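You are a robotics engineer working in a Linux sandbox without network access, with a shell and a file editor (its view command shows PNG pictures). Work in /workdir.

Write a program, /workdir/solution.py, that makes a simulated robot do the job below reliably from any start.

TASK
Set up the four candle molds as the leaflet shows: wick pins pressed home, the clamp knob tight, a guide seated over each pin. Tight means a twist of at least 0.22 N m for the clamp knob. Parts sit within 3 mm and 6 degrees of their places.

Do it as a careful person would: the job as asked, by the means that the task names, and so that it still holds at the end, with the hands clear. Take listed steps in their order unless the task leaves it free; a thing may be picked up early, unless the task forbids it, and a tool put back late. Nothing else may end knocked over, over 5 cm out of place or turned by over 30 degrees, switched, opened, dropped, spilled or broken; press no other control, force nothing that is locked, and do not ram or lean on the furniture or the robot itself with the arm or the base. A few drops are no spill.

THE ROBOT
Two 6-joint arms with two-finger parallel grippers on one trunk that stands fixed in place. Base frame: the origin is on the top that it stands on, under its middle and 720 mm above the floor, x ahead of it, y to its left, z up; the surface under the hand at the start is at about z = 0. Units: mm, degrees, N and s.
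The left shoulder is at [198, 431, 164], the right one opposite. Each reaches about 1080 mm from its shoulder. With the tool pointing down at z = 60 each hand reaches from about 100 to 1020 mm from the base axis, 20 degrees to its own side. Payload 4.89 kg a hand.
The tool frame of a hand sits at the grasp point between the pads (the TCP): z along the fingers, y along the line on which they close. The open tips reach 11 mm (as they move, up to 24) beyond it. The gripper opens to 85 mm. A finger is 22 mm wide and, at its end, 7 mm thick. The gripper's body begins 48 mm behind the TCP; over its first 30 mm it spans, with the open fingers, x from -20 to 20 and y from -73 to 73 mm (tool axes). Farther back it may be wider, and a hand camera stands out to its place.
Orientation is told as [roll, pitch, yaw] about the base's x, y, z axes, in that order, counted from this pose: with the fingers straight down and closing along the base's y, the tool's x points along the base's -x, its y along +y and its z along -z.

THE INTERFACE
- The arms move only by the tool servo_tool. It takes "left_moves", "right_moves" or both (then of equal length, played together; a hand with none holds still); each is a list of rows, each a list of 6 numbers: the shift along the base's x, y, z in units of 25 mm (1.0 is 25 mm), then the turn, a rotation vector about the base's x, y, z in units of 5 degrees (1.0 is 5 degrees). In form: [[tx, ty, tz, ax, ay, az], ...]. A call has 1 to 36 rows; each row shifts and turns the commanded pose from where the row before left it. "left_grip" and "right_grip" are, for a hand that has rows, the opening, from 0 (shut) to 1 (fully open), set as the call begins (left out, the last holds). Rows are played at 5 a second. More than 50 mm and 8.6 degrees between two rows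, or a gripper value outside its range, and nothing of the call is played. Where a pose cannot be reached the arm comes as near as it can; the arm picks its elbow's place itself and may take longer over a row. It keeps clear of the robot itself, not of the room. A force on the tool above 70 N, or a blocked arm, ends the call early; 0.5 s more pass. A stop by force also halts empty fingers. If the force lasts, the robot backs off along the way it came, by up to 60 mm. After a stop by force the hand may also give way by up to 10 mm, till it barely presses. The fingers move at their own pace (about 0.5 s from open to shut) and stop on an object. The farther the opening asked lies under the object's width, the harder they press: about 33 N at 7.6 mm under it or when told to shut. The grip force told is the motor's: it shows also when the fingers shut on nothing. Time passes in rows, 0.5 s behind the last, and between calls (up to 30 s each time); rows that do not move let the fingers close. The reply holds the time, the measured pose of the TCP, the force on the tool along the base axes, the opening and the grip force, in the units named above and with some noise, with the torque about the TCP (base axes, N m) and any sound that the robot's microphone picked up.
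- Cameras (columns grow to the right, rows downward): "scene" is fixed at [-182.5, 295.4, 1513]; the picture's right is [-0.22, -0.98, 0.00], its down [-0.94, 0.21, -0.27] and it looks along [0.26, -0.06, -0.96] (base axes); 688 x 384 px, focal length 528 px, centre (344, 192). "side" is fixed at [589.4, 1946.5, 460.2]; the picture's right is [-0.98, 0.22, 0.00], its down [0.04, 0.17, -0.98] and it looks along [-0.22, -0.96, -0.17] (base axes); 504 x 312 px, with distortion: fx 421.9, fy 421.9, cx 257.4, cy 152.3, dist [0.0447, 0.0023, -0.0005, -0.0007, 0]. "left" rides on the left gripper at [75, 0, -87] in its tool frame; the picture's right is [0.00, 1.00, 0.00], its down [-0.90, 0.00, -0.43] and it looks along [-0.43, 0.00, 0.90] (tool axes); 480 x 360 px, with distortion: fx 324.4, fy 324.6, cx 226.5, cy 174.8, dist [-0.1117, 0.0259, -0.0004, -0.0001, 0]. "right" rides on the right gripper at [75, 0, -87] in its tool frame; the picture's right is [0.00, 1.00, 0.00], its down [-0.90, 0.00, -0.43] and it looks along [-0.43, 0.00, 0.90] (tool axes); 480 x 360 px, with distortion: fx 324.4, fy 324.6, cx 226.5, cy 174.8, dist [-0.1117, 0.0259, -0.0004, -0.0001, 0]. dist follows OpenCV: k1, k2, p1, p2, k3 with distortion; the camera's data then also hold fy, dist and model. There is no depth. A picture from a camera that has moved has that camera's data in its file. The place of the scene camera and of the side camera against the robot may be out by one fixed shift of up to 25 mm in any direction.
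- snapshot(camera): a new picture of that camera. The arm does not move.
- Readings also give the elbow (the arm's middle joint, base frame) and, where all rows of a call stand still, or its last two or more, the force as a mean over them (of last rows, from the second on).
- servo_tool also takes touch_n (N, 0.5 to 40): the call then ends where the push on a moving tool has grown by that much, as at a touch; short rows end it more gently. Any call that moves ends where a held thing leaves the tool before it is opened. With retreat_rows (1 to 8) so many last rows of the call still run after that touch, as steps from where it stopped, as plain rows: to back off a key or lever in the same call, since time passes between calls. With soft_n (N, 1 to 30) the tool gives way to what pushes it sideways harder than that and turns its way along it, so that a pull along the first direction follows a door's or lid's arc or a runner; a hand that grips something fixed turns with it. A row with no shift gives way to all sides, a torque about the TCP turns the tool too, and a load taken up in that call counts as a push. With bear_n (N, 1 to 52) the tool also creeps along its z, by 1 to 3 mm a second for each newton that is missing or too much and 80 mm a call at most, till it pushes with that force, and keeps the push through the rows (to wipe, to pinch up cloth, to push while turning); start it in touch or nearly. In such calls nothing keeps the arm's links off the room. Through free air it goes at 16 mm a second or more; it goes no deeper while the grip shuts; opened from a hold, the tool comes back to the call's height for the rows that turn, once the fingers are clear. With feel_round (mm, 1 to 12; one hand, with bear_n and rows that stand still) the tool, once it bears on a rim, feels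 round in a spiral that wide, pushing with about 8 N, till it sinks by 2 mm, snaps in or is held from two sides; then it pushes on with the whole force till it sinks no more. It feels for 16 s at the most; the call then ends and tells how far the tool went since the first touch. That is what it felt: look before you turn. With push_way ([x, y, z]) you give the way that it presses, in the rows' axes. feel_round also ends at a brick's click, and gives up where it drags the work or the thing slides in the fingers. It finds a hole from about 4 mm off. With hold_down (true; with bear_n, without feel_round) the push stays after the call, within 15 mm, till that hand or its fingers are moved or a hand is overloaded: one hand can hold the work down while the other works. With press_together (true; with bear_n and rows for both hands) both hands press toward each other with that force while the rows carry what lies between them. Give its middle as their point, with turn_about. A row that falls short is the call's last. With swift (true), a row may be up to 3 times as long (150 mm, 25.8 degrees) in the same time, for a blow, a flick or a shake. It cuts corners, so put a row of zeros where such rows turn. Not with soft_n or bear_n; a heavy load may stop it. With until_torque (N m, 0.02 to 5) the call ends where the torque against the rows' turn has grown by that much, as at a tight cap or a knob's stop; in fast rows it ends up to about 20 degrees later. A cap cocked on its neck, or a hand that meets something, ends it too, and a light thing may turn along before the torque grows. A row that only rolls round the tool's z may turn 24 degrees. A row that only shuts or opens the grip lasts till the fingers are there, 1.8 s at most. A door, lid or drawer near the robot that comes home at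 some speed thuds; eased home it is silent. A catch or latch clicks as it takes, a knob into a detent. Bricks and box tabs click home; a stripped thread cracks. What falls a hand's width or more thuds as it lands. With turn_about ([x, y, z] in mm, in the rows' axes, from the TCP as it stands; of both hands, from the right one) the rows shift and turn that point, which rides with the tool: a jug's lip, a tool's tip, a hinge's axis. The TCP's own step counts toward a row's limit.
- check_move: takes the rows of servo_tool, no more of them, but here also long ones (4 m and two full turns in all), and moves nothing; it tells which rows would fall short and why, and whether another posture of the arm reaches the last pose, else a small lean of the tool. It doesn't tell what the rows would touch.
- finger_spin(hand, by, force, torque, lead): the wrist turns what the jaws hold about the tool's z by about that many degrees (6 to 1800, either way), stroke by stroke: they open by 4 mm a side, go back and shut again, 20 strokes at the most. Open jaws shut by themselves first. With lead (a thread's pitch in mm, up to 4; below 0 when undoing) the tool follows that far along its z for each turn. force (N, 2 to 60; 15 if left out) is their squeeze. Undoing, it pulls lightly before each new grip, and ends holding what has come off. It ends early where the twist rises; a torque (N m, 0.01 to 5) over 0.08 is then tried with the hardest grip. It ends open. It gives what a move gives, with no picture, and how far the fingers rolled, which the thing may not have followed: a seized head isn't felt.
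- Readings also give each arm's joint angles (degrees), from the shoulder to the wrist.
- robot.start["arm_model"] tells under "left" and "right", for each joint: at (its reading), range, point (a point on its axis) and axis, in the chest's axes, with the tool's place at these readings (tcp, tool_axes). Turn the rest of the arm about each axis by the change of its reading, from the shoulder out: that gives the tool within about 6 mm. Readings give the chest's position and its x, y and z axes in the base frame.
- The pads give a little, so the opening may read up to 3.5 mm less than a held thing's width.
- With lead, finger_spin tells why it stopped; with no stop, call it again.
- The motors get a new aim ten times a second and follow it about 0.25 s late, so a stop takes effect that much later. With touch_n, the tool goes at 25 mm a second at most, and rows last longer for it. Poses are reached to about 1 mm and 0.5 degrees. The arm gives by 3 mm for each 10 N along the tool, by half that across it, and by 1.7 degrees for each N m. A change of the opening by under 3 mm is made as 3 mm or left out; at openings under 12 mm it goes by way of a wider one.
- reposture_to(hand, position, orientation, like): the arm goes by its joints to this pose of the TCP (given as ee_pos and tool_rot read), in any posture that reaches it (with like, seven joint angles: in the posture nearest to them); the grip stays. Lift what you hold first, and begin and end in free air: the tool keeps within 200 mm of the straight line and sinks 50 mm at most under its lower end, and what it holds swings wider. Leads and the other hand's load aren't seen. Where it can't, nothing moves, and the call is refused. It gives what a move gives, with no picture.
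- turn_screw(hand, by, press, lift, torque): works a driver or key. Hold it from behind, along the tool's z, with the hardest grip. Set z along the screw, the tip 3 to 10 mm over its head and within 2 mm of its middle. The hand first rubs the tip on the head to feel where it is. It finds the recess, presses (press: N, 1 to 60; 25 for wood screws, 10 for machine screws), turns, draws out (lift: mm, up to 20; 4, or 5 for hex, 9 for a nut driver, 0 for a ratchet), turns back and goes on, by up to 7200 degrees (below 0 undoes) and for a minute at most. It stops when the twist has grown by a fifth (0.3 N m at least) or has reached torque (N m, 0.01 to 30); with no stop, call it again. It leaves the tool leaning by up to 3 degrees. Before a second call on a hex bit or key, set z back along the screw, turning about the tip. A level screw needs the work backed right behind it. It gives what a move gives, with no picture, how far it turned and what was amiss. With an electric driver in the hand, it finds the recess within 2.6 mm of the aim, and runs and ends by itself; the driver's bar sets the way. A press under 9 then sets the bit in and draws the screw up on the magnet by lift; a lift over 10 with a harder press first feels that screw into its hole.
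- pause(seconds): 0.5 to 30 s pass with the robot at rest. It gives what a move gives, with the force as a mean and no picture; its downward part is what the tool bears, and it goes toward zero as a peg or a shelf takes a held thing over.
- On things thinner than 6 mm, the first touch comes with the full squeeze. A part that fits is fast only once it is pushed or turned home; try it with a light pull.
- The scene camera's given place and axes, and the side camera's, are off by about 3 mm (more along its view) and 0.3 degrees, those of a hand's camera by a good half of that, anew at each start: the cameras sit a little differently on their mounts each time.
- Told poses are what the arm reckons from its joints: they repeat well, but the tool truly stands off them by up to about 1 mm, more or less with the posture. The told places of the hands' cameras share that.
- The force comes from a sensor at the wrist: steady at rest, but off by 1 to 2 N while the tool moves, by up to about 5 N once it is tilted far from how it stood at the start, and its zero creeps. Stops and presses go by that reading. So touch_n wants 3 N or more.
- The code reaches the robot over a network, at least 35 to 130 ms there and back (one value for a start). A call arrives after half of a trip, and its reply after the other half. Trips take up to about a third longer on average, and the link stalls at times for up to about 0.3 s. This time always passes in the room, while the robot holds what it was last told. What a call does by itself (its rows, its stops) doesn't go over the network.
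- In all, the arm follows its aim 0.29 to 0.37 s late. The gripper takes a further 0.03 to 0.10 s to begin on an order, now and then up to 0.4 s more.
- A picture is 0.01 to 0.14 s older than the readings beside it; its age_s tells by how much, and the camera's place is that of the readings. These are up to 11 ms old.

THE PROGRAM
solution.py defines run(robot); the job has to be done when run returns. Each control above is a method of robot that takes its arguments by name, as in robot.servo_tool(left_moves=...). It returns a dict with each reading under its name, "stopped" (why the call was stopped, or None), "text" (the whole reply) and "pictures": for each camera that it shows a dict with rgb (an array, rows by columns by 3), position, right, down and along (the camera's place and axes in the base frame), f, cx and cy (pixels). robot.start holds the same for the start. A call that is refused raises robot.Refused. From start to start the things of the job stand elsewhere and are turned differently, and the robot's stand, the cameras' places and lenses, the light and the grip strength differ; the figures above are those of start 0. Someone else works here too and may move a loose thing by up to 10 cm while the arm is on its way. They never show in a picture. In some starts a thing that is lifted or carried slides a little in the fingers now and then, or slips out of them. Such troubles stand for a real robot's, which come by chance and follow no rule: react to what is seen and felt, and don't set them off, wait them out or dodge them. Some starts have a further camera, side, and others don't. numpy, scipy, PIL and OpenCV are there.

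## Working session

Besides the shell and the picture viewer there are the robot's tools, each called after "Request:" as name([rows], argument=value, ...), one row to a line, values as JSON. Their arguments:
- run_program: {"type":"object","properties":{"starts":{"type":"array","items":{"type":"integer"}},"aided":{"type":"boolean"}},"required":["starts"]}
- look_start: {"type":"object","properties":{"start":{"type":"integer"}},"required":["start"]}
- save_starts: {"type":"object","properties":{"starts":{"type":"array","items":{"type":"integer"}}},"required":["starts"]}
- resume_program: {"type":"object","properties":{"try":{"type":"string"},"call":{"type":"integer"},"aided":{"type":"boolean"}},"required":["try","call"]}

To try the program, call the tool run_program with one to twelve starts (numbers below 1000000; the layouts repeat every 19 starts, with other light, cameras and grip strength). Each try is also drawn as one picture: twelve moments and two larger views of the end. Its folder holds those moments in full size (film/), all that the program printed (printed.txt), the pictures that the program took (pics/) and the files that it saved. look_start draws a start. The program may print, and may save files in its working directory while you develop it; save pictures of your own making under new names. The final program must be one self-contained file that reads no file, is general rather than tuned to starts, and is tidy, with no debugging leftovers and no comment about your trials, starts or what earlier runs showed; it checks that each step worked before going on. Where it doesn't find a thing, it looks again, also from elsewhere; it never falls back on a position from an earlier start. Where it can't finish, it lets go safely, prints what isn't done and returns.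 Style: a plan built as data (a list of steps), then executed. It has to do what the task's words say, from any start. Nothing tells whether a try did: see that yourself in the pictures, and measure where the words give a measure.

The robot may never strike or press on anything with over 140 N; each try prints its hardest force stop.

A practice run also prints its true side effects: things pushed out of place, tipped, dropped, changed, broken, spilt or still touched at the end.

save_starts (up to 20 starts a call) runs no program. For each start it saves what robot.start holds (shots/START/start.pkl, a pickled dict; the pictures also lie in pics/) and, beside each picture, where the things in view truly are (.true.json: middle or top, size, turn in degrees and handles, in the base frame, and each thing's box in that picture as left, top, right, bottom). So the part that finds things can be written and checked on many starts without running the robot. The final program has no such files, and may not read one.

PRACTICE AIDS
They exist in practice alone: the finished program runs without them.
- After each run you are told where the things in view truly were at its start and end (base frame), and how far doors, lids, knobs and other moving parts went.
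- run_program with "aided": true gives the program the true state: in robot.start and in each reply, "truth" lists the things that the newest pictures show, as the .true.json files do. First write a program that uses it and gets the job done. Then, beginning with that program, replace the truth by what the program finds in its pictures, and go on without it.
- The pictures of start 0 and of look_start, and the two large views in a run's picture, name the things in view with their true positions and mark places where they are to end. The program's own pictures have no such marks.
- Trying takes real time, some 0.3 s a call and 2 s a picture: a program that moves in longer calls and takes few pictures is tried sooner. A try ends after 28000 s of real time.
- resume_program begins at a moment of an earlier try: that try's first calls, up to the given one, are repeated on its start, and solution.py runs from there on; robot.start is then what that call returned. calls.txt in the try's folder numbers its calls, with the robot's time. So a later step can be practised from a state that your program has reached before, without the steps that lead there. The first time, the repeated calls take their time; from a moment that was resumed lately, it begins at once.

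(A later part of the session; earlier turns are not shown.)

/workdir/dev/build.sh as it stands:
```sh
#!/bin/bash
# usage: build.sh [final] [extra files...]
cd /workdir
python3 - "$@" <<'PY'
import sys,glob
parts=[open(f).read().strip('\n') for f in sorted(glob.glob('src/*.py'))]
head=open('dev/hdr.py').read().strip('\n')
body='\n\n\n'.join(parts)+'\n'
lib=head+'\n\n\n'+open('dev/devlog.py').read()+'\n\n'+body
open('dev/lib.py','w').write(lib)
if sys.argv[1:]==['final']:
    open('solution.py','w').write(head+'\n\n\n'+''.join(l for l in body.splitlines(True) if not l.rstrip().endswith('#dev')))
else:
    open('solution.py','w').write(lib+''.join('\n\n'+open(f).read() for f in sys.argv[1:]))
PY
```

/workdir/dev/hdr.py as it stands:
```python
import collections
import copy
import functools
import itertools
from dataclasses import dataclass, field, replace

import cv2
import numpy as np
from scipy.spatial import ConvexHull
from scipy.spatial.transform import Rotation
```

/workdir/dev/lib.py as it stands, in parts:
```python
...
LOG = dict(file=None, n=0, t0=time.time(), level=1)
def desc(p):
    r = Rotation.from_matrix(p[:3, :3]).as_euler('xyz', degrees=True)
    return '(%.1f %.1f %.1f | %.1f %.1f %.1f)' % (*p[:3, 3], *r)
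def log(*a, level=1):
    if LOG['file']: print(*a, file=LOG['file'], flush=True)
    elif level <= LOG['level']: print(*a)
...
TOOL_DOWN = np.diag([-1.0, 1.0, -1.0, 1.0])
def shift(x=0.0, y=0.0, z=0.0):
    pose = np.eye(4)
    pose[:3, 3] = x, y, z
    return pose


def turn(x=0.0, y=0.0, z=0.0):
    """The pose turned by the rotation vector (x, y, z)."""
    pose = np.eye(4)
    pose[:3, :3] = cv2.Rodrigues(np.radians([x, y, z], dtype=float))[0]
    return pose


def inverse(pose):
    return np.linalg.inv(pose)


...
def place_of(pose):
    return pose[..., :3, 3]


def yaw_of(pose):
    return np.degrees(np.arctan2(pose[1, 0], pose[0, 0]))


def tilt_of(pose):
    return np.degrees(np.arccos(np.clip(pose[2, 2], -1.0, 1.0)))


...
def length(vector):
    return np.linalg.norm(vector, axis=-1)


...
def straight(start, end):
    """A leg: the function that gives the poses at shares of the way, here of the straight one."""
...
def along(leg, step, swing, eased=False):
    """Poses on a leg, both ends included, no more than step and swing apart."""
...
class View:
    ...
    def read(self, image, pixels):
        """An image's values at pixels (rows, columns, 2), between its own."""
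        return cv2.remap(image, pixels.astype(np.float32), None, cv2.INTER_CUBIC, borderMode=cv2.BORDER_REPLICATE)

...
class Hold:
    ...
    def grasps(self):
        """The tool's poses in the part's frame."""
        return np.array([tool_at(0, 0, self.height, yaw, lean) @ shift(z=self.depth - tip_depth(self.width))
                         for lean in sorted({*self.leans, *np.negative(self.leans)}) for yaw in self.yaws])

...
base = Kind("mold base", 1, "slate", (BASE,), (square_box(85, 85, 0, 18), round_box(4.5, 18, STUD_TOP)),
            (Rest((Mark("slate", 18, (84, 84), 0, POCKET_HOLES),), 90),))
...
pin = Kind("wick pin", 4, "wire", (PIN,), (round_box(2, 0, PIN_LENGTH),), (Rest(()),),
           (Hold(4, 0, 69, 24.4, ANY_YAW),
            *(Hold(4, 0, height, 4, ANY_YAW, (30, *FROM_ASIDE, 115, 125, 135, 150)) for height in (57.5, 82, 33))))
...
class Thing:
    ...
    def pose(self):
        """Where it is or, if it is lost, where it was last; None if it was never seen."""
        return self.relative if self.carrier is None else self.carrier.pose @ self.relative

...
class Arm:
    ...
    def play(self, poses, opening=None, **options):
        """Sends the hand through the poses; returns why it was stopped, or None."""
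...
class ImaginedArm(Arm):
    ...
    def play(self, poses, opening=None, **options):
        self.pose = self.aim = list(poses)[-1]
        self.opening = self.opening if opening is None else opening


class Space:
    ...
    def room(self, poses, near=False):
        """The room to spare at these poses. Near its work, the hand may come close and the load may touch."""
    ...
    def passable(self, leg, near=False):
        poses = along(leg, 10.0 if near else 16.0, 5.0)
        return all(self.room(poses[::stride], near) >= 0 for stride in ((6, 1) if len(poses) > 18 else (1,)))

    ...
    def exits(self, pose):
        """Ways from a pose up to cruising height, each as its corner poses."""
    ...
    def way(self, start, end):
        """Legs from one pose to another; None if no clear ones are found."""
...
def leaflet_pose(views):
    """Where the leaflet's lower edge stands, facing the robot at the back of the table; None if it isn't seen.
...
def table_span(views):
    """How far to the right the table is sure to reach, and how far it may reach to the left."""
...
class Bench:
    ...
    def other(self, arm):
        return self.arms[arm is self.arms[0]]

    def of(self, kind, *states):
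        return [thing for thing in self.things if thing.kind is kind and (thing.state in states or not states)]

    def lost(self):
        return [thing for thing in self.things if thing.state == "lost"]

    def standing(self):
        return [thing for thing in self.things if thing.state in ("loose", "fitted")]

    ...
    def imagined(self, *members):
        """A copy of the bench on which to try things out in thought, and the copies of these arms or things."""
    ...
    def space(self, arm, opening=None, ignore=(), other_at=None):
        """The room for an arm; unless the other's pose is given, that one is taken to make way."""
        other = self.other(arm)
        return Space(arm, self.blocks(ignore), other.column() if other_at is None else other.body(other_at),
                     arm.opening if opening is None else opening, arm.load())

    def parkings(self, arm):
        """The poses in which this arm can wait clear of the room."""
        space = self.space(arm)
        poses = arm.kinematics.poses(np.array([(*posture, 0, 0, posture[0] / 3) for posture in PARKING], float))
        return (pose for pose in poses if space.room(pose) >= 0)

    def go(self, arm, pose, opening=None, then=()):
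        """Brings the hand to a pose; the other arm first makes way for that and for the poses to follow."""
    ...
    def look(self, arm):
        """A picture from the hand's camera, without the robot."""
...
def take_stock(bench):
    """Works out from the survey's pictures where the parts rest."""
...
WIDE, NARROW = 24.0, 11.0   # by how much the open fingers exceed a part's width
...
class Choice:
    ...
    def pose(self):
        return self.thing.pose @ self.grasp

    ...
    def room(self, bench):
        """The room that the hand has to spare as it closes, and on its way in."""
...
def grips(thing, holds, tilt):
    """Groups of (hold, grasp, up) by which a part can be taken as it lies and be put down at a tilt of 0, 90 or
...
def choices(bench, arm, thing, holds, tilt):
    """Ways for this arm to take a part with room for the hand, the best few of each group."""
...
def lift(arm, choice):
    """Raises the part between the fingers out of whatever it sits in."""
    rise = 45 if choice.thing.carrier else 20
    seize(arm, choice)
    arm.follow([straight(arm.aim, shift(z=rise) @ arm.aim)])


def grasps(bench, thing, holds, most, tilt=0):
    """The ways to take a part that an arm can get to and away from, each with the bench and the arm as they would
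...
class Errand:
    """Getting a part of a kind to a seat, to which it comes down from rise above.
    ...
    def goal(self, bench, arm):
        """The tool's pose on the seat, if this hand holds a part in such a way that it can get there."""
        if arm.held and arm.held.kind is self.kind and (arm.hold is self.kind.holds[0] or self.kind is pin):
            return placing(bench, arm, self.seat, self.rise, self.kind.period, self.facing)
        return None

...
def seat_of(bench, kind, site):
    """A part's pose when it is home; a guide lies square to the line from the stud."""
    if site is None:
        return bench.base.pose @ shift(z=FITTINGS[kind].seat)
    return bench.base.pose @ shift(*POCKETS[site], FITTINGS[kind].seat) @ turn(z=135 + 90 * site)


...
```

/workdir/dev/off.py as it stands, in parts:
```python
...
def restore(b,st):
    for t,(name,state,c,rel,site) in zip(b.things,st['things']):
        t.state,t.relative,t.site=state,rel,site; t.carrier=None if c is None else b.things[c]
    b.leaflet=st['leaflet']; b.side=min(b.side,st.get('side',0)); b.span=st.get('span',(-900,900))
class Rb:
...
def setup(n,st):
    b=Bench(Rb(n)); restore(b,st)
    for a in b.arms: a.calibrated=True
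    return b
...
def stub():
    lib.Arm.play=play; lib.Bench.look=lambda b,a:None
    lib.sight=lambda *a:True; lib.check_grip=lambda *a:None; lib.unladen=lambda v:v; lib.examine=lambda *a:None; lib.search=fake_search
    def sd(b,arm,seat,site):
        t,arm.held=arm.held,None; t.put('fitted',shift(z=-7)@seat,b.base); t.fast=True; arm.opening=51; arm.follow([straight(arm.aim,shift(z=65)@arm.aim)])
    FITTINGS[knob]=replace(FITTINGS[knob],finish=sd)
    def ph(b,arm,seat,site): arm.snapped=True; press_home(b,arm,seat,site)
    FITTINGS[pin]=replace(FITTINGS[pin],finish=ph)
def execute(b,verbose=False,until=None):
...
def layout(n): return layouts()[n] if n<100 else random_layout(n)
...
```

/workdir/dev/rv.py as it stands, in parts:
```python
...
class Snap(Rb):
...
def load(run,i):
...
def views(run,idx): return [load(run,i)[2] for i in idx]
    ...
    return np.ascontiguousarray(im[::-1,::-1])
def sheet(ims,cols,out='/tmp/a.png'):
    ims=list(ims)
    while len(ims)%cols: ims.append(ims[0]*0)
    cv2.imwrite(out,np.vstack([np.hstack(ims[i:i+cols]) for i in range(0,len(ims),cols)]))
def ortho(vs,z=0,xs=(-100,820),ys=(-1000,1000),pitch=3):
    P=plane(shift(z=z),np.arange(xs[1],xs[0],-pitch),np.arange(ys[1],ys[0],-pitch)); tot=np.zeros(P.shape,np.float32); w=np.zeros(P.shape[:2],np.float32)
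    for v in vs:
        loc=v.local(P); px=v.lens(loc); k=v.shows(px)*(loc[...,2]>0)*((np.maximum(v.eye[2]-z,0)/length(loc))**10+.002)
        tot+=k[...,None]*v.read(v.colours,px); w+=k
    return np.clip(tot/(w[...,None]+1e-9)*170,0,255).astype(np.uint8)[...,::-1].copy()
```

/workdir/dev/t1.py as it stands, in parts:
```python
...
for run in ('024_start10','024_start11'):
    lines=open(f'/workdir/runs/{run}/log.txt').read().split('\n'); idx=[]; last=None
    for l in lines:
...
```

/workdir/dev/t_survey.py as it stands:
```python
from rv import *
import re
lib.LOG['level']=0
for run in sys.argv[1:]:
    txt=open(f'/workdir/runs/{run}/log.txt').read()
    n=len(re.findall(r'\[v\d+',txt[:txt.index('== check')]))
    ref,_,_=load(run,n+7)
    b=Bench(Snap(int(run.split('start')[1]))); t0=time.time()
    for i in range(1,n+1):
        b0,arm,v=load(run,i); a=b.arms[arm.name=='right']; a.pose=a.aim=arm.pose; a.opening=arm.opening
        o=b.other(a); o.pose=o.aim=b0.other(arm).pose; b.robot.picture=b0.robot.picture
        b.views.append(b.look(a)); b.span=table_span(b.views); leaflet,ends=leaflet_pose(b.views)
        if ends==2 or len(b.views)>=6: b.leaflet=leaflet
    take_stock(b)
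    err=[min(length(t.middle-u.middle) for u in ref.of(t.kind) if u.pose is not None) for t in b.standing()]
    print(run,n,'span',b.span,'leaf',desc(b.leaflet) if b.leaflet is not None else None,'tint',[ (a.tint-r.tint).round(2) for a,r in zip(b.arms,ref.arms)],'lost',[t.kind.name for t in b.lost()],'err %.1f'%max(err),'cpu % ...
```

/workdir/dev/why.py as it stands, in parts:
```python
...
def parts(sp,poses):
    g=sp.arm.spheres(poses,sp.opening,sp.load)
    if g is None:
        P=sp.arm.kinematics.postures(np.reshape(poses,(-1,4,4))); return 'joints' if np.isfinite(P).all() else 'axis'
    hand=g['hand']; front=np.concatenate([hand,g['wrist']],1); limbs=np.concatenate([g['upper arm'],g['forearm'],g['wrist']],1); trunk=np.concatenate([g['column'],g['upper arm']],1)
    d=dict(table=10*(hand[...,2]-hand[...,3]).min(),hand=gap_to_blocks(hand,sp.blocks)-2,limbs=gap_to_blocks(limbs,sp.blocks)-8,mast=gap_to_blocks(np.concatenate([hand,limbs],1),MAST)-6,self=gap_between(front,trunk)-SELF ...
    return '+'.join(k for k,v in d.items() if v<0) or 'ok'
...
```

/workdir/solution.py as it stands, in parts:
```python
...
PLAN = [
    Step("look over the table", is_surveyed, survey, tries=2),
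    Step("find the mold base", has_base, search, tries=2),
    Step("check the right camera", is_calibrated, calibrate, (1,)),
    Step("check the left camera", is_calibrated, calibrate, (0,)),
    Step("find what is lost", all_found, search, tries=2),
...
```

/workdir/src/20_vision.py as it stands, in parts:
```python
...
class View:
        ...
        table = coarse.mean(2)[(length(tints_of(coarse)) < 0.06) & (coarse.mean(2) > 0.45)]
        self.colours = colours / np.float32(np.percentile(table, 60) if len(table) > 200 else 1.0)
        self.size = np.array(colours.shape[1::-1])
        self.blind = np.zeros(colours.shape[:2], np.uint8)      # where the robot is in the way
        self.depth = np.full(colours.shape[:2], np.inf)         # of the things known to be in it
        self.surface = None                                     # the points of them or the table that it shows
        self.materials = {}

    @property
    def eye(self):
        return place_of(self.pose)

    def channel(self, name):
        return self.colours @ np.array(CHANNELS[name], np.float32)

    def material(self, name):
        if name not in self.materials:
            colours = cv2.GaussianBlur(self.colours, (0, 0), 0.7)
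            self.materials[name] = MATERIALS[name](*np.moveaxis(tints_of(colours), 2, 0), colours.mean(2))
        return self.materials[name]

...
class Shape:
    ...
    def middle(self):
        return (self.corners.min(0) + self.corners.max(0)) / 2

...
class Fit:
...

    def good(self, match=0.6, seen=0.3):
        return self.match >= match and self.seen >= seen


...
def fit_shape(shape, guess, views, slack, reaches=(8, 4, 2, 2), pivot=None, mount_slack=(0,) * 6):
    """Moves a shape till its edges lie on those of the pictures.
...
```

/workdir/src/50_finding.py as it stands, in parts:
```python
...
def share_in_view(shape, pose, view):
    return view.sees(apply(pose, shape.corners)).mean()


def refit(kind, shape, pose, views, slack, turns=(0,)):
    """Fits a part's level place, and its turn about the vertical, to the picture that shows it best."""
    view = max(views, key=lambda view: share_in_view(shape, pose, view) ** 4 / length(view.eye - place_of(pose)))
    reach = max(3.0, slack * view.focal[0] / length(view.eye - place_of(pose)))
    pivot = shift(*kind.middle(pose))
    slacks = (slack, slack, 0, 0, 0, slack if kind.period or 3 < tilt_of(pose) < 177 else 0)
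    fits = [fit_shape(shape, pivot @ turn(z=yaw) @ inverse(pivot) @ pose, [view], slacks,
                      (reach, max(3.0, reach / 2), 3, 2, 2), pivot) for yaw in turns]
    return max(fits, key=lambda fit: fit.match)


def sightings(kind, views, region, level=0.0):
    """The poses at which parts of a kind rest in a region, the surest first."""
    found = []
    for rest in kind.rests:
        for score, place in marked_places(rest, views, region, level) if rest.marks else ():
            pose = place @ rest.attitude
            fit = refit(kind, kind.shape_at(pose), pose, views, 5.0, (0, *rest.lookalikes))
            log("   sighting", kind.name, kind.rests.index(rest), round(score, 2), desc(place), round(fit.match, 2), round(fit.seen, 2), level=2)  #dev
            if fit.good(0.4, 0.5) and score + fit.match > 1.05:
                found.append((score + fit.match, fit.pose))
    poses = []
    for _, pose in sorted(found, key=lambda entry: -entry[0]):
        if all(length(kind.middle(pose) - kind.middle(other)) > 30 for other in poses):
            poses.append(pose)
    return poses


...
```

```bash
cd /workdir/dev; head -30 ../runs/026_start22/log.txt | cut -c1-200; sed -i "s/txt\[:txt.index('== check')\]/txt[:txt.find('== check') if '== check' in txt else 99999]/; s/ref,_,_=load(run,n+7)/ref,_,_=load(run,n+7*('== check' in txt))/" t_survey.py; OMP_NUM_THREADS=1 python3 t_survey.py $(cd ../runs; ls -d 026* | tail -10)
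```

```text
== find the parts 0 real 0 cpu 0
  [v001 left]
   sighting mold base 0 0.91 (275.0 112.5 0.0 | 0.0 0.0 3.4) 0.99 0.73
   sighting rubber seal 0 0.95 (527.5 430.0 0.0 | 0.0 0.0 0.0) 1.0 1.0
   sighting rubber seal 0 0.92 (450.0 367.5 0.0 | 0.0 0.0 0.0) 1.0 1.0
   sighting mold tube 0 0.91 (315.0 487.5 0.0 | 0.0 0.0 0.0) 0.85 1.0
   sighting mold tube 0 0.89 (255.0 262.5 0.0 | 0.0 0.0 0.0) 0.92 1.0
   sighting mold tube 0 0.84 (262.5 377.5 0.0 | 0.0 0.0 0.0) 0.91 1.0
   sighting mold tube 0 0.69 (415.0 262.5 0.0 | 0.0 0.0 0.0) 0.87 1.0
   ends [0.47, 0.45]
   sighting mold tube 1 0.72 (592.5 240.0 0.0 | 0.0 0.0 177.9) 0.47 0.68
   ends [0.8, 1.0]
   sighting mold tube 1 0.57 (537.5 75.0 0.0 | 0.0 0.0 93.6) 1.0 0.26
   ends [0.56, 0.38]
   sighting mold tube 1 0.45 (552.5 240.0 0.0 | 0.0 0.0 177.9) 0.56 0.6
   ends [0.24, 0.26]
   sighting mold tube 1 0.25 (627.5 222.5 0.0 | 0.0 0.0 -41.6) 0.26 0.59
   sighting pin guide 0 0.95 (425.0 155.0 0.0 | 0.0 0.0 43.2) 0.94 1.0
  looked left 1 lost: ['pin rack', 'clamp plate', 'rubber seal', 'rubber seal', 'clamp knob', 'pin guide', 'pin guide', 'pin guide', 'wick pin', 'wick pin', 'wick pin', 'wick pin'] True
  [v002 left]
   sighting clamp plate 0 0.56 (60.0 415.0 0.0 | 0.0 0.0 7.6) 0.25 0.83
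   sighting rubber seal 0 0.95 (527.5 430.0 0.0 | 0.0 0.0 0.0) 1.0 1.0
   sighting rubber seal 0 0.92 (450.0 367.5 0.0 | 0.0 0.0 0.0) 1.0 1.0
   sighting pin guide 0 0.95 (425.0 155.0 0.0 | 0.0 0.0 43.2) 0.94 1.0
  looked left 2 lost: ['pin rack', 'clamp plate', 'rubber seal', 'rubber seal', 'clamp knob', 'pin guide', 'pin guide', 'pin guide', 'wick pin', 'wick pin', 'wick pin', 'wick pin'] True
  [v003 left]
   sighting pin rack 0 0.23 (297.5 -92.5 0.0 | 0.0 0.0 82.0) 1.0 0.14
   sighting clamp plate 0 0.59 (60.0 417.5 0.0 | 0.0 0.0 0.0) 0.25 0.82
   sighting rubber seal 0 0.97 (65.0 192.5 0.0 | 0.0 0.0 0.0) 0.94 1.0
   sighting rubber seal 0 0.95 (527.5 430.0 0.0 | 0.0 0.0 0.0) 1.0 1.0
026_start22 45 span (np.float64(-595.0), np.float64(805.0)) leaf (524.3 45.5 0.0 | -0.0 27.7 -0.3) tint [array([0.01, 0.  ], dtype=float32), array([ 0.02, -0.09], dtype=float32)] lost [] err 6.3 cpu 41
026_start23 4 span (np.float64(-555.0), np.float64(845.0)) leaf (515.9 296.1 0.0 | 0.0 27.7 -12.5) tint [array([ 0.01, -0.01], dtype=float32), array([-0.  ,  0.01], dtype=float32)] lost [] err 3.8 cpu 4
026_start24 13 span (np.float64(-500.0), np.float64(900.0)) leaf (522.7 198.1 0.0 | 0.0 27.7 -2.1) tint [array([ 0.01, -0.02], dtype=float32), array([0.  , 0.01], dtype=float32)] lost ['mold tube'] err 9.1 cpu 9
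026_start25 8 span (np.float64(-490.0), np.float64(910.0)) leaf (552.8 154.3 0.0 | 0.0 27.7 -2.2) tint [array([ 0.01, -0.01], dtype=float32), array([-0.,  0.], dtype=float32)] lost [] err 127.0 cpu 6
026_start27 6 span (np.float64(-690.0), np.float64(710.0)) leaf (528.4 108.2 0.0 | 0.0 27.7 -6.8) tint [array([ 0.01, -0.  ], dtype=float32), array([0.  , 0.02], dtype=float32)] lost ['mold base'] err 2.0 cpu 5
026_start28 6 span (np.float64(-550.0), np.float64(850.0)) leaf (553.5 251.0 0.0 | 0.0 27.7 -3.3) tint [array([0., 0.], dtype=float32), array([-0.  ,  0.01], dtype=float32)] lost [] err 1.5 cpu 5
026_start32 7 span (np.float64(-595.0), np.float64(805.0)) leaf (557.2 130.8 0.0 | 0.0 27.7 -2.0) tint [array([ 0.01, -0.  ], dtype=float32), array([-0.  ,  0.01], dtype=float32)] lost [] err 2.9 cpu 6
026_start34 6 span (np.float64(-695.0), np.float64(705.0)) leaf (567.8 -35.4 0.0 | -0.0 27.7 -0.5) tint [array([0.01, 0.01], dtype=float32), array([-0.  ,  0.02], dtype=float32)] lost [] err 3.0 cpu 5
026_start35 6 span (np.float64(-775.0), np.float64(625.0)) leaf (528.8 -41.1 0.0 | -0.0 27.7 -8.3) tint [array([0.  , 0.01], dtype=float32), array([0.  , 0.01], dtype=float32)] lost [] err 1.4 cpu 5Traceback (most recent call last):
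  File "/workdir/dev/t_survey.py", line 16, in <module>
    print(run,n,'span',b.span,'leaf',desc(b.leaflet) if b.leaflet is not None else None,'tint',[ (a.tint-r.tint).round(2) for a,r in zip(b.arms,ref.arms)],'lost',[t.kind.name for t in b.lost()],'err %.1f'%max(err),'cpu %.0f'%(time.time()-t0),flush=True)
                                                                                                  ~~~~~~^~~~~~~
TypeError: unsupported operand type(s) for -: 'NoneType' and 'float'
```

```bash
cd /workdir/dev; cat > t_survey.py <<'E'
from rv import *
import re
lib.LOG['level']=0
for run in sys.argv[1:]:
    txt=open(f'/workdir/runs/{run}/log.txt').read()
    n=min(13,len(re.findall(r'\[v\d+',txt[:txt.find('== check') if '== check' in txt else 99999])))
    ref,_,_=load(run,n+7*('== check' in txt))
    b=Bench(Snap(int(run.split('start')[1]))); t0=time.time()
    for i in range(1,n+1):
        b0,arm,v=load(run,i); a=b.arms[arm.name=='right']; a.pose=a.aim=arm.pose; a.opening=arm.opening
        o=b.other(a); o.pose=o.aim=b0.other(arm).pose; b.robot.picture=b0.robot.picture
        b.views.append(b.look(a)); b.span=table_span(b.views); leaflet,ends=leaflet_pose(b.views)
        if ends==2 or len(b.views)>=6: b.leaflet=leaflet
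    if len(sys.argv)==2: lib.LOG['level']=2; cv2.imwrite('/tmp/a.png',ortho(b.views))
    take_stock(b)
    err=[min([length(t.middle-u.middle) for u in ref.of(t.kind) if u.pose is not None]+[999]) for t in b.standing()]
    print(run,n,'span',b.span,'leaf',desc(b.leaflet) if b.leaflet is not None else None,'lost',[t.kind.name for t in b.lost()],'err %.1f'%max(err),b.standing()[np.argmax(err)].kind.name,b.standing()[np.argmax(err)].middle,'cpu %.0f'%(time.time()-t0),flush=True)
E
sed -i 's/k=v.shows(px)\*(loc\[...,2\]>0)\*/k=v.sees(P)*/' rv.py
OMP_NUM_THREADS=1 python3 t_survey.py 026_start27; cp /tmp/a.png /tmp/b.png;  OMP_NUM_THREADS=1 python3 t_survey.py 026_start24 | grep -v "seal\|guide"; cp /tmp/a.png /tmp/c.png;OMP_NUM_THREADS=1 python3 t_survey.py 026_start25 026_start36; python3 -c "
import cv2,numpy as np
cv2.imwrite('/tmp/a.png',np.vstack([cv2.imread('/tmp/b.png'),cv2.imread('/tmp/c.png')]))"
```

```text
   sighting mold base 0 0.94 (362.5 0.0 0.0 | 0.0 0.0 0.0) 1.0 0.45
   sighting pin rack 0 0.84 (165.0 -182.5 0.0 | 0.0 0.0 106.1) 1.0 1.0
   sighting clamp plate 0 0.99 (267.5 -450.0 0.0 | 0.0 0.0 22.9) 1.0 1.0
   sighting clamp plate 0 0.6 (75.0 -420.0 0.0 | 0.0 0.0 80.3) 0.26 0.78
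   sighting clamp plate 0 0.59 (62.5 415.0 0.0 | 0.0 0.0 0.0) 0.29 0.84
   sighting rubber seal 0 0.95 (182.5 42.5 0.0 | 0.0 0.0 0.0) 0.97 1.0
   sighting rubber seal 0 0.94 (202.5 435.0 0.0 | 0.0 0.0 0.0) 0.95 1.0
   sighting rubber seal 0 0.94 (107.5 160.0 0.0 | 0.0 0.0 0.0) 1.0 1.0
   sighting rubber seal 0 0.93 (180.0 282.5 0.0 | 0.0 0.0 0.0) 1.0 1.0
   sighting mold tube 0 0.94 (275.0 140.0 0.0 | 0.0 0.0 0.0) 0.87 1.0
   sighting mold tube 0 0.93 (315.0 272.5 0.0 | 0.0 0.0 0.0) 0.86 1.0
   sighting mold tube 0 0.92 (362.5 442.5 0.0 | 0.0 0.0 0.0) 0.92 1.0
   sighting mold tube 0 0.9 (397.5 180.0 0.0 | 0.0 0.0 0.0) 0.88 1.0
   sighting clamp knob 0 0.95 (452.5 -215.0 0.0 | 0.0 0.0 0.0) 0.96 1.0
   sighting pin guide 0 0.95 (385.0 -215.0 0.0 | 0.0 0.0 144.0) 1.0 1.0
   sighting pin guide 0 0.9 (315.0 -167.5 0.0 | 0.0 0.0 57.6) 1.0 1.0
   sighting pin guide 0 0.87 (202.5 -45.0 0.0 | 0.0 0.0 172.8) 1.0 1.0
   sighting pin guide 0 0.82 (332.5 -295.0 0.0 | 0.0 0.0 144.0) 1.0 1.0
026_start27 6 span (np.float64(-690.0), np.float64(710.0)) leaf (528.4 108.2 0.0 | 0.0 27.7 -6.8) lost ['mold base'] err 2.0 clamp knob [ 451.59 -216.62   13.  ] cpu 6
   sighting mold base 0 0.96 (270.0 200.0 0.0 | 0.0 0.0 0.0) 0.99 1.0
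   sighting pin rack 0 0.79 (280.0 -2.5 0.0 | 0.0 0.0 115.7) 0.95 0.57
   sighting clamp plate 0 0.91 (97.5 -217.5 0.0 | 0.0 0.0 0.0) 1.0 1.0
   sighting clamp plate 0 0.65 (77.5 -425.0 0.0 | 0.0 0.0 0.0) 0.22 0.78
   sighting clamp plate 0 0.54 (67.5 407.5 0.0 | 0.0 0.0 53.5) 0.29 0.76
   sighting mold tube 0 0.78 (297.5 437.5 0.0 | 0.0 0.0 0.0) 0.86 1.0
   sighting mold tube 0 0.75 (437.5 485.0 0.0 | 0.0 0.0 0.0) 0.4 1.0
   sighting mold tube 0 0.74 (405.0 637.5 0.0 | 0.0 0.0 0.0) 0.85 1.0
   sighting mold tube 0 0.41 (117.5 305.0 0.0 | 0.0 0.0 0.0) 0.95 1.0
   sighting clamp knob 0 0.85 (135.0 110.0 0.0 | 0.0 0.0 0.0) 0.94 1.0
026_start25 8 span (np.float64(-490.0), np.float64(910.0)) leaf (552.8 154.3 0.0 | 0.0 27.7 -2.2) lost [] err 127.0 mold tube [320.96 456.8   37.5 ] cpu 7
026_start36 13 span (np.float64(-400.0), np.float64(1000.0)) leaf (558.6 -12.0 0.0 | -0.0 27.7 1.8) lost ['clamp plate', 'clamp knob', 'pin guide', 'pin guide', 'pin guide'] err 6.5 rubber seal [135.74 253.32  11.5 ] cpu 9
```

View /tmp/a.png

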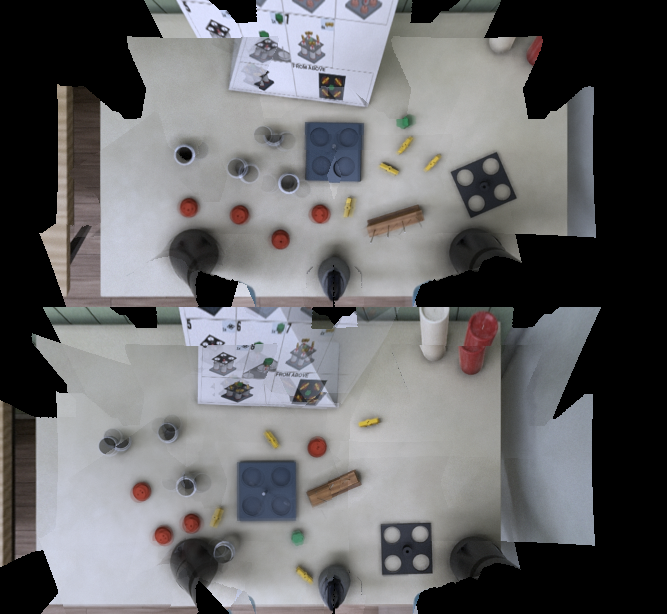

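```bash
cd /workdir; python3 - <<'E'
import re
p='src/50_finding.py'; s=open(p).read()
old=s[s.index('def refit('):s.index('def sightings(')]
new='''def refit(kind, shape, pose, views, slack, turns=(0,)):
    """Fits a part's level place, and its turn about the vertical, to the picture that shows it best."""
    views = sorted(views, key=lambda view: -share_in_view(shape, pose, view) ** 4 / length(view.eye - place_of(pose)))
    pivot = shift(*kind.middle(pose))
    slacks = (slack, slack, 0, 0, 0, slack if kind.period or 3 < tilt_of(pose) < 177 else 0)
    fits = []
    for view in views[:3]:
        reach = max(3.0, slack * view.focal[0] / length(view.eye - place_of(pose)))
        fits += [fit_shape(shape, pivot @ turn(z=yaw) @ inverse(pivot) @ pose, [view], slacks,
                           (reach, max(3.0, reach / 2), 3, 2, 2), pivot) for yaw in turns]
        if any(fit.merit > 0.7 for fit in fits):
            break
    return max(fits, key=lambda fit: fit.merit)


'''
s=s.replace(old,new)
s=s.replace('''            if fit.good(0.4, 0.5) and score + fit.match > 1.05:
                found.append((score + fit.match, fit.pose))''','''            if fit.merit > 0.45 and score + fit.merit > 1.05:
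                found.append((score + fit.merit, fit.pose))''')
open(p,'w').write(s)
p='src/20_vision.py'; s=open(p).read()
s=s.replace('''    def good(self, match=0.6, seen=0.3):''','''    @property
    def merit(self):
        return self.match * min(1.0, self.seen / 0.65)

    def good(self, match=0.6, seen=0.3):''')
open(p,'w').write(s)
E
cd dev; ./build.sh; OMP_NUM_THREADS=1 python3 t_survey.py $(cd ../runs; ls -d 026*) | cut -c1-220; grep -a "looked\|!!" ../runs/026_start36/log.txt | head -20 | cut -c1-150
```

```text
026_start20 6 span (np.float64(-690.0), np.float64(710.0)) leaf (564.0 -0.8 0.0 | 0.0 27.7 -0.4) lost [] err 2.4 pin guide [ 476.71 -251.      9.5 ] cpu 5
026_start21 6 span (np.float64(-595.0), np.float64(805.0)) leaf (546.7 196.0 0.0 | 0.0 27.7 3.4) lost [] err 3.3 pin guide [ 426.73 -175.74    9.5 ] cpu 5
026_start22 13 span (np.float64(-595.0), np.float64(805.0)) leaf (524.1 45.0 0.0 | 0.0 27.7 -0.3) lost [] err 6.5 mold base [274.47 108.12  62.  ] cpu 10
026_start23 4 span (np.float64(-555.0), np.float64(845.0)) leaf (515.9 296.1 0.0 | 0.0 27.7 -12.5) lost [] err 3.8 pin guide [536.35 -26.32   9.5 ] cpu 4
026_start24 13 span (np.float64(-500.0), np.float64(900.0)) leaf (522.7 198.1 0.0 | 0.0 27.7 -2.1) lost [] err 9.1 pin guide [194.39 352.81   9.5 ] cpu 10
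026_start25 8 span (np.float64(-490.0), np.float64(910.0)) leaf (552.8 154.3 0.0 | 0.0 27.7 -2.2) lost [] err 127.0 mold tube [320.96 456.8   37.5 ] cpu 7
026_start27 6 span (np.float64(-690.0), np.float64(710.0)) leaf (528.4 108.2 0.0 | 0.0 27.7 -6.8) lost [] err 2.0 clamp knob [ 451.59 -216.62   13.  ] cpu 5
026_start28 6 span (np.float64(-550.0), np.float64(850.0)) leaf (553.5 251.0 0.0 | 0.0 27.7 -3.3) lost [] err 1.5 clamp knob [478.05   0.19  13.  ] cpu 5
026_start32 7 span (np.float64(-595.0), np.float64(805.0)) leaf (557.2 130.8 0.0 | 0.0 27.7 -2.0) lost [] err 2.9 clamp plate [ 206.63 -284.85   11.5 ] cpu 6
026_start34 6 span (np.float64(-695.0), np.float64(705.0)) leaf (567.8 -35.4 0.0 | -0.0 27.7 -0.5) lost [] err 3.0 mold base [272.86 -13.53  62.  ] cpu 6
026_start35 6 span (np.float64(-775.0), np.float64(625.0)) leaf (528.8 -41.1 0.0 | -0.0 27.7 -8.3) lost [] err 1.4 pin guide [ 403.84 -165.15    9.5 ] cpu 6
026_start36 13 span (np.float64(-400.0), np.float64(1000.0)) leaf (558.6 -12.0 0.0 | -0.0 27.7 1.8) lost ['clamp plate', 'clamp knob', 'pin guide', 'pin guide', 'pin guide'] err 6.5 rubber seal [135.74 253.32  11.5 ] cpu
  looked left 1 lost: ['pin rack', 'clamp plate', 'clamp knob', 'pin guide', 'pin guide', 'pin guide', 'pin guide', 'wick pin', 'wick pin', 'wick pin'
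  looked left 2 lost: ['pin rack', 'clamp plate', 'clamp knob', 'pin guide', 'pin guide', 'pin guide', 'pin guide', 'wick pin', 'wick pin', 'wick pin'
  looked left 3 lost: ['clamp plate', 'clamp knob', 'pin guide', 'pin guide', 'pin guide'] True
  looked left 4 lost: ['clamp plate', 'clamp knob', 'pin guide', 'pin guide', 'pin guide'] True
  looked left 5 lost: ['clamp plate', 'clamp knob', 'pin guide', 'pin guide', 'pin guide'] True
  looked left 6 lost: ['clamp plate', 'clamp knob', 'pin guide', 'pin guide', 'pin guide'] True
  looked left 7 lost: ['clamp plate', 'clamp knob', 'pin guide', 'pin guide', 'pin guide'] True
!! find the parts: not found: clamp plate, clamp knob, pin guide, pin guide, pin guide
  looked left 1 lost: ['clamp plate', 'clamp knob', 'pin guide', 'pin guide', 'pin guide'] True
  looked left 2 lost: ['clamp plate', 'clamp knob', 'pin guide', 'pin guide', 'pin guide'] True
  looked left 3 lost: ['clamp plate', 'clamp knob', 'pin guide', 'pin guide', 'pin guide'] True
  looked left 4 lost: ['clamp plate', 'clamp knob', 'pin guide', 'pin guide', 'pin guide'] True
  looked left 5 lost: ['clamp plate', 'clamp knob', 'pin guide', 'pin guide', 'pin guide'] True
  looked left 6 lost: ['clamp plate', 'clamp knob', 'pin guide', 'pin guide', 'pin guide'] True
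  looked left 7 lost: ['clamp plate', 'clamp knob', 'pin guide', 'pin guide', 'pin guide'] True
!! find the parts: not found: clamp plate, clamp knob, pin guide, pin guide, pin guide
  looked left 1 lost: ['clamp plate', 'clamp knob', 'pin guide', 'pin guide', 'pin guide'] True
  looked left 2 lost: ['clamp plate', 'clamp knob', 'pin guide', 'pin guide', 'pin guide'] True
  looked left 3 lost: ['clamp plate', 'clamp knob', 'pin guide', 'pin guide', 'pin guide'] True
  looked left 4 lost: ['clamp plate', 'clamp knob', 'pin guide', 'pin guide', 'pin guide'] True
```

```bash
cd /workdir/dev; cat > smoke.py <<'E'
# runs the real loop with pictures stubbed out: catches plain errors
from off import *
stub(); n=int(sys.argv[1]) if sys.argv[1:] else 8; st=layout(n)
def fake_survey(b): restore(b,st); b.views=[None]*6
def fake_cal(b,i): b.arms[i].calibrated=True
import dataclasses
lib.PLAN[:]=[dataclasses.replace(s,action={survey:fake_survey,search:fake_search,calibrate:fake_cal}.get(s.action,s.action)) for s in PLAN]
lib.log=lambda *a,**k:None
lib.run(Rb(n))
E
./build.sh; time OMP_NUM_THREADS=1 python3 smoke.py; python3 -m pyflakes ../solution.py 2>&1 | head
```

```text
insert wick pin 3: not done yet
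insert wick pin 4: not done yet
The four molds are set up.
python3.13: No module named pyflakes
real	0m23.520s
user	0m23.172s
sys	0m0.210s
```

```bash
cd /workdir/dev; cat why.py; (OMP_NUM_THREADS=1 python3 off.py 8 0 1 2 3 & OMP_NUM_THREADS=1 python3 off.py 5 6 7 9 14; wait)
```

```text
# why can't a thing be taken?
from off import *
def parts(sp,poses):
    g=sp.arm.spheres(poses,sp.opening,sp.load)
    if g is None:
        P=sp.arm.kinematics.postures(np.reshape(poses,(-1,4,4))); return 'joints' if np.isfinite(P).all() else 'axis'
    hand=g['hand']; front=np.concatenate([hand,g['wrist']],1); limbs=np.concatenate([g['upper arm'],g['forearm'],g['wrist']],1); trunk=np.concatenate([g['column'],g['upper arm']],1)
    d=dict(table=10*(hand[...,2]-hand[...,3]).min(),hand=gap_to_blocks(hand,sp.blocks)-2,limbs=gap_to_blocks(limbs,sp.blocks)-8,mast=gap_to_blocks(np.concatenate([hand,limbs],1),MAST)-6,self=gap_between(front,trunk)-SELF_GAP,fore=gap_between(g['forearm'],g['column'])-SELF_GAP,other=gap_between(np.concatenate([hand,limbs],1),sp.other)-SELF_GAP)
    return '+'.join(k for k,v in d.items() if v<0) or 'ok'
def why(b,t,upright=0):
    print(t.kind.name,desc(t.pose),'near',[(o.kind.name,o.middle[:2].round()) for o in b.standing() if o is not t and o.carrier is None and apart(o.pose,t.pose)<200],'leaflet',desc(b.leaflet))
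    for arm in b.arms:
        c=collections.Counter()
        for g in grips(t,t.kind.holds,upright):
            for hold,grasp,up in g:
                ch=Choice(arm,t,hold,grasp,up,hold.width+NARROW)
                r=parts(b.space(arm,ch.opening,[t]),along(straight(ch.hover,ch.pose),15,5))
                if r=='ok' and not b.can_go(arm,ch.hover,[ch.pose],ch.opening): r='noway'
                c[r]+=1
        print(' ',arm.name,dict(c))
if __name__=='__main__':
    stub(); n=int(sys.argv[1]); b=setup(n,layout(n)); r,ev=execute(b); print(r)
    k=next(k for k in KINDS if k.name in r.split(':')[1])
    for t in b.of(k,'loose'): why(b,t)
8 ok seL seL seL1 > seL seL1 > seL piL piR piR1 piR piR1 piL tuL tuL tuL tuL plR1 > plR knR guR guR guR guR rows 798s cpu 22s
5 ok seL seL seL1 > seL tuL > seL1 > seL piL piL piR piR tuL tuL tuL tuL1 > tuL plR1 > plR knL guL guR guR2 > guL guL2 > guL rows 933s cpu 40s
0 ok seR seL seL1 > seL seL1 > seL piL piR piR piR tuL tuL tuL tuL1 > tuL plR1 > plR knL guR guL guR guR rows 858s cpu 21s
6 ok seR seR seL seL1 > seL piL piR piR piR tuL tuL tuL tuL1 > tuL plR knL guL guL guR guL2 > guL rows 798s cpu 18s
1 ok seL seL seR seL1 > seL piR piR piR piR tuL tuL tuL tuL plR1 > plR knR guR guL guR guR rows 780s cpu 20s
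7 ok DRAW32 seL seR seL seL1 > seL piL piL piR piR tuL tuL tuL tuL1 > tuL plR1 > plR knL guL guR guL2 > guL guL2 > guL rows 913s cpu 25s
2 ok seL seR seL seL1 > seL piR piR piR piR tuL tuL tuL1 > tuL tuL1 > tuL plR knL guL guR guR guR2 > guR rows 811s cpu 23s
3 ok seL seR seL seL1 > seL piR piR piR piR tuL tuL tuL tuL plL knR guL guR guR guR rows 756s cpu 33s
9 ok seL seL seL tuL > seL1 > seL piL piL piR piR tuL tuL tuL1 > tuL tuL1 > tuL plR1 > plR knL guL guL guL guR2n > guR rows 838s cpu 42s
14 ok seL seR seL seL piR piR piR piR tuL tuR tuL tuR1 > tuL plR1 > plL knR guR guR guR1 > guR guR2 > guR rows 891s cpu 23s
```

```bash
cd /workdir/dev; cat > t_pin8.py <<'E'
from off import *
import why as W
stub(); b=setup(8,layout(8))
r,ev=execute(b,False,lambda s:s.title=='insert wick pin 3')
site=2; facing=yaw_of(b.base.pose)+225+90*site
e=Errand(pin,seat_of(b,pin,site),39,facing)
print(desc(e.seat))
for t in b.of(pin,'loose'):
    print(desc(t.pose))
    for arm in b.arms:
        c=collections.Counter()
        for g in grips(t,pin.holds[:1],0):
            for hold,grasp,up in g:
                ch=Choice(arm,t,hold,grasp,up,hold.width+NARROW)
                c[W.parts(b.space(arm,ch.opening,[t]),along(straight(ch.hover,ch.pose),15,5))]+=1
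        print(arm.name,c,len(list(choices(b,arm,t,pin.holds[:1],0))))
    for ch,laden,hand in grasps(b,t,pin.holds[:1],3):
        print(' grasp',hand.name,desc(ch.pose@TOOL_DOWN),e.goal(laden,hand) is not None)
        sp=laden.space(hand,17); tool=inverse(hand.grip)
        print(collections.Counter(W.parts(sp,along(straight(shift(z=2)@e.seat@turn(z=a)@tool,shift(z=39)@e.seat@turn(z=a)@tool),15,5)) for a in range(0,360,15)))
E
OMP_NUM_THREADS=1 python3 t_pin8.py
```

```text
(402.7 -43.0 16.0 | 0.0 0.0 43.5)
(166.6 -201.5 5.0 | 0.0 0.0 107.3)
left Counter({'ok': 13, 'hand': 10, 'joints': 1}) 3
right Counter({'limbs': 14, 'hand+limbs': 6, 'hand+limbs+self': 3, 'joints': 1}) 0
(154.8 -163.3 5.0 | 0.0 0.0 107.3)
left Counter({'ok': 13, 'hand': 10, 'joints': 1}) 3
right Counter({'limbs': 14, 'hand+limbs': 8, 'joints': 2}) 0
```

```bash
cd /workdir/dev; cat >> t_pin8.py <<'E'
t=b.of(pin,'loose')[0]; arm=b.arms[0]
print('right at',desc(b.arms[1].aim), 'left at',desc(arm.aim))
for ch in choices(b,arm,t,pin.holds[:1],0):
    laden,hand,part=b.imagined(arm,t)
    try: laden.go(hand,ch.hover,ch.opening,[ch.pose]); print('go ok')
    except NoWay as x:
        print(x)
        for p in b.parkings(b.arms[1]):
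            sp=b.space(arm,ch.opening,other_at=p); print('  park',desc(p),W.parts(sp,[ch.hover,ch.pose]), sp.way(arm.aim,ch.hover) is not None, b.space(b.arms[1],other_at=arm.aim).way(b.arms[1].aim,p) is not None)
        continue
    hand.play([ch.pose],4); lift(hand,replace(ch,thing=part))
    sp=laden.space(hand,other_at=laden.other(hand).aim)
    for w in sp.exits(hand.aim): print('  exit',len(w),round(sp.room(w[-1],near=len(w)==1),1),W.parts(sp,w[-1]),[sp.passable(straight(a,b_),True) for a,b_ in zip(w,w[1:])])
E
OMP_NUM_THREADS=1 python3 t_pin8.py | tail -n +8
```

```text
right at (318.7 -40.8 148.8 | 180.0 0.0 -136.5) left at (49.1 841.7 381.9 | -180.0 0.0 -106.7)
the left arm finds no clear way
  park (462.9 -424.0 401.9 | 180.0 0.0 166.7) hand+other False True
  park (450.2 -319.6 401.9 | -180.0 0.0 176.7) hand+other False True
  park (674.2 -392.2 401.9 | 180.0 0.0 173.3) hand+other False True
  park (408.3 -345.3 521.9 | 180.0 0.0 173.3) hand+other False True
  park (604.9 -135.3 421.9 | -180.0 0.0 -170.0) hand+other False True
the left arm finds no clear way
  park (462.9 -424.0 401.9 | 180.0 0.0 166.7) hand+other False True
  park (450.2 -319.6 401.9 | -180.0 0.0 176.7) hand+other False True
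  park (674.2 -392.2 401.9 | 180.0 0.0 173.3) hand+other False True
  park (408.3 -345.3 521.9 | 180.0 0.0 173.3) hand+other False True
  park (604.9 -135.3 421.9 | -180.0 0.0 -170.0) hand+other False True
the left arm finds no clear way
  park (462.9 -424.0 401.9 | 180.0 0.0 166.7) hand+other False True
  park (450.2 -319.6 401.9 | -180.0 0.0 176.7) hand+other False True
  park (674.2 -392.2 401.9 | 180.0 0.0 173.3) hand+other False True
  park (408.3 -345.3 521.9 | 180.0 0.0 173.3) hand+other False True
  park (604.9 -135.3 421.9 | -180.0 0.0 -170.0) hand+other False True
```

Request:
run_program(starts=[21,27,33], aided=true)

```text
start 21: the program ran to its end; ended at 1697 s after 591 calls; force stops 0; side effects: none; picture: runs/028_start21/film.png
truly, at the start (base frame, mm): mold base middle [309.0, 125.0, 62.0], turned 90.0 degrees; rubber seal middle [435.0, 478.0, 12.0], turned 169.0 degrees; mold tube middle [196.0, 316.0, 38.0], turned -34.0 degrees; pin guide middle [143.0, -32.0, 10.0], turned 156.0 degrees; rubber seal middle [391.0, 294.0, 12.0], turned -28.0 degrees; mold tube middle [231.0, 451.0, 38.0], turned 82.0 degrees; pin guide middle [427.0, -178.0, 10.0], turned 10.0 degrees; rubber seal middle [80.0, 184.0, 12.0], turned -12.0 degrees; mold tube middle [326.0, 527.0, 38.0], turned 175.0 degrees; pin guide middle [179.0, 135.0, 10.0], turned -65.0 degrees; rubber seal middle [197.0, 542.0, 12.0], turned 149.0 degrees; mold tube middle [291.0, 258.0, 38.0], turned -87.0 degrees; pin guide middle [182.0, -193.0, 10.0], turned -143.0 degrees; clamp plate middle [417.0, -336.0, 12.0], turned -174.0 degrees; wick pin middle [261.0, -63.0, 63.0], turned -69.0 degrees; wick pin middle [275.0, -100.0, 63.0], turned -69.0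 degrees
truly, at the end (base frame, mm): mold base middle [309.0, 126.0, 62.0], turned 90.0 degrees; rubber seal middle [267.0, 83.0, 23.0], turned -131.0 degrees; mold tube middle [267.0, 83.0, 63.0], turned -122.0 degrees; pin guide middle [268.0, 168.0, 103.0], turned 45.0 degrees; rubber seal middle [350.0, 168.0, 23.0], turned 65.0 degrees; mold tube middle [350.0, 83.0, 63.0], turned 108.0 degrees; pin guide middle [267.0, 83.0, 103.0], turned 135.0 degrees; rubber seal middle [267.0, 168.0, 23.0], turned -126.0 degrees; mold tube middle [267.0, 168.0, 63.0], turned -177.0 degrees; pin guide middle [351.0, 168.0, 103.0], turned 135.0 degrees; rubber seal middle [351.0, 83.0, 23.0], turned 25.0 degrees; mold tube middle [351.0, 168.0, 63.0], turned -179.0 degrees; pin guide middle [350.0, 83.0, 103.0], turned -135.0 degrees; clamp plate middle [309.0, 125.0, 101.0], turned -90.0 degrees; wick pin middle [350.0, 168.0, 74.0], turned 37.0 degrees; wick pin middle [267.0, 168.0, 75.0], turned 115.0 degrees
stand mold tube 4: the mold tube has left the left hand
The four molds are set up.

start 27: the program ran to its end; ended at 1243 s after 500 calls; force stops 0; side effects: none; picture: runs/028_start27/film.png
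truly, at the start (base frame, mm): mold base middle [362.0, 0.0, 62.0], turned 179.0 degrees; rubber seal middle [106.0, 160.0, 12.0], turned 137.0 degrees; mold tube middle [274.0, 140.0, 38.0], turned -97.0 degrees; pin guide middle [330.0, -295.0, 10.0], turned 137.0 degrees; rubber seal middle [180.0, 41.0, 12.0], turned 116.0 degrees; mold tube middle [398.0, 179.0, 38.0], turned -91.0 degrees; pin guide middle [312.0, -167.0, 10.0], turned -117.0 degrees; rubber seal middle [179.0, 282.0, 12.0], turned -110.0 degrees; mold tube middle [314.0, 273.0, 38.0], turned 155.0 degrees; pin guide middle [201.0, -46.0, 10.0], turned 168.0 degrees; rubber seal middle [201.0, 435.0, 12.0], turned -98.0 degrees; mold tube middle [362.0, 442.0, 38.0], turned 97.0 degrees; pin guide middle [381.0, -214.0, 10.0], turned 142.0 degrees; clamp plate middle [265.0, -448.0, 12.0], turned 23.0 degrees; wick pin middle [142.0, -126.0, 63.0], turned -73.0 degrees; wick pin middle [154.0, -164.0, 63.0], turned -73.0 degrees
truly, at the end (base frame, mm): mold base middle [362.0, 0.0, 62.0], turned 179.0 degrees; rubber seal middle [321.0, 44.0, 23.0], turned -118.0 degrees; mold tube middle [321.0, 44.0, 63.0], turned -8.0 degrees; pin guide middle [403.0, -43.0, 103.0], turned -136.0 degrees; rubber seal middle [405.0, 42.0, 23.0], turned -97.0 degrees; mold tube middle [405.0, 42.0, 63.0], turned 163.0 degrees; pin guide middle [322.0, 44.0, 103.0], turned -136.0 degrees; rubber seal middle [319.0, -42.0, 23.0], turned -148.0 degrees; mold tube middle [319.0, -42.0, 63.0], turned -147.0 degrees; pin guide middle [405.0, 42.0, 103.0], turned 134.0 degrees; rubber seal middle [404.0, -43.0, 23.0], turned -37.0 degrees; mold tube middle [403.0, -43.0, 63.0], turned 81.0 degrees; pin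 guide middle [320.0, -41.0, 103.0], turned -46.0 degrees; clamp plate middle [362.0, 0.0, 101.0], turned 89.0 degrees; wick pin middle [405.0, 42.0, 74.0], turned -24.0 degrees; wick pin middle [321.0, 44.0, 74.0], turned 110.0 degrees
seat rubber seal 4: the rubber seal is not where it should be
The four molds are set up.

start 33: the program ran to its end; ended at 1189 s after 473 calls; force stops 0; side effects: none; picture: runs/028_start33/film.png
truly, at the start (base frame, mm): mold base middle [275.0, 0.0, 62.0], turned -90.0 degrees; rubber seal middle [445.0, 99.0, 12.0], turned 20.0 degrees; mold tube middle [365.0, -231.0, 38.0], turned -96.0 degrees; pin guide middle [582.0, -341.0, 10.0], turned -151.0 degrees; rubber seal middle [127.0, -6.0, 12.0], turned 112.0 degrees; mold tube middle [299.0, 341.0, 26.0], turned -104.0 degrees; pin guide middle [437.0, -334.0, 10.0], turned -41.0 degrees; rubber seal middle [243.0, 196.0, 12.0], turned 100.0 degrees; mold tube middle [395.0, 207.0, 38.0], turned 95.0 degrees; pin guide middle [132.0, -141.0, 10.0], turned -107.0 degrees; rubber seal middle [429.0, 468.0, 12.0], turned -53.0 degrees; mold tube middle [291.0, 392.0, 38.0], turned 152.0 degrees; pin guide middle [472.0, -79.0, 10.0], turned -134.0 degrees; clamp plate middle [276.0, -484.0, 12.0], turned 48.0 degrees; wick pin middle [229.0, -145.0, 63.0], turned -93.0 degrees; wick pin middle [227.0, -185.0, 63.0], turned -93.0 degrees
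truly, at the end (base frame, mm): mold base middle [275.0, 0.0, 62.0], turned -90.0 degrees; rubber seal middle [317.0, 42.0, 24.0], turned 138.0 degrees; mold tube middle [233.0, 43.0, 64.0], turned -172.0 degrees; pin guide middle [510.0, -345.0, 10.0], turned -150.0 degrees; rubber seal middle [233.0, 42.0, 24.0], turned -82.0 degrees; mold tube middle [232.0, -42.0, 64.0], turned 88.0 degrees; pin guide middle [390.0, -271.0, 10.0], turned -30.0 degrees; rubber seal middle [233.0, -42.0, 24.0], turned -156.0 degrees; mold tube middle [317.0, 42.0, 64.0], turned 2.0 degrees; pin guide middle [315.0, -225.0, 10.0], turned -135.0 degrees; rubber seal middle [318.0, -42.0, 24.0], turned -82.0 degrees; mold tube middle [187.0, 435.0, 26.0], turned -18.0 degrees; pin guide middle [361.0, -140.0, 10.0], turned -82.0 degrees; clamp plate middle [360.0, -436.0, 12.0], turned 60.0 degrees; wick pin middle [317.0, 42.0, 75.0], turned 24.0 degrees; wick pin middle [233.0, 42.0, 75.0], turned 111.0 degrees
stand mold tube 3: the mold tube has left the left hand
the mold tube is not where it should be
stand mold tube 3: the mold tube has left the left hand
stand mold tube 4: the pin guide has left the right hand
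stand mold tube 4: no mold tube can be brought to its place
stand mold tube 4: no mold tube can be brought to its place
stand mold tube 4: no mold tube can be brought to its place
stand mold tube 4: no mold tube can be brought to its place
stand mold tube 4: no mold tube can be brought to its place
Not done: stand mold tube 4; lay on the clamp plate; put on the clamp knob; tighten the clamp knob; seat pin guide 1; seat pin guide 2; seat pin guide 3; seat pin guide 4; look the molds over
```

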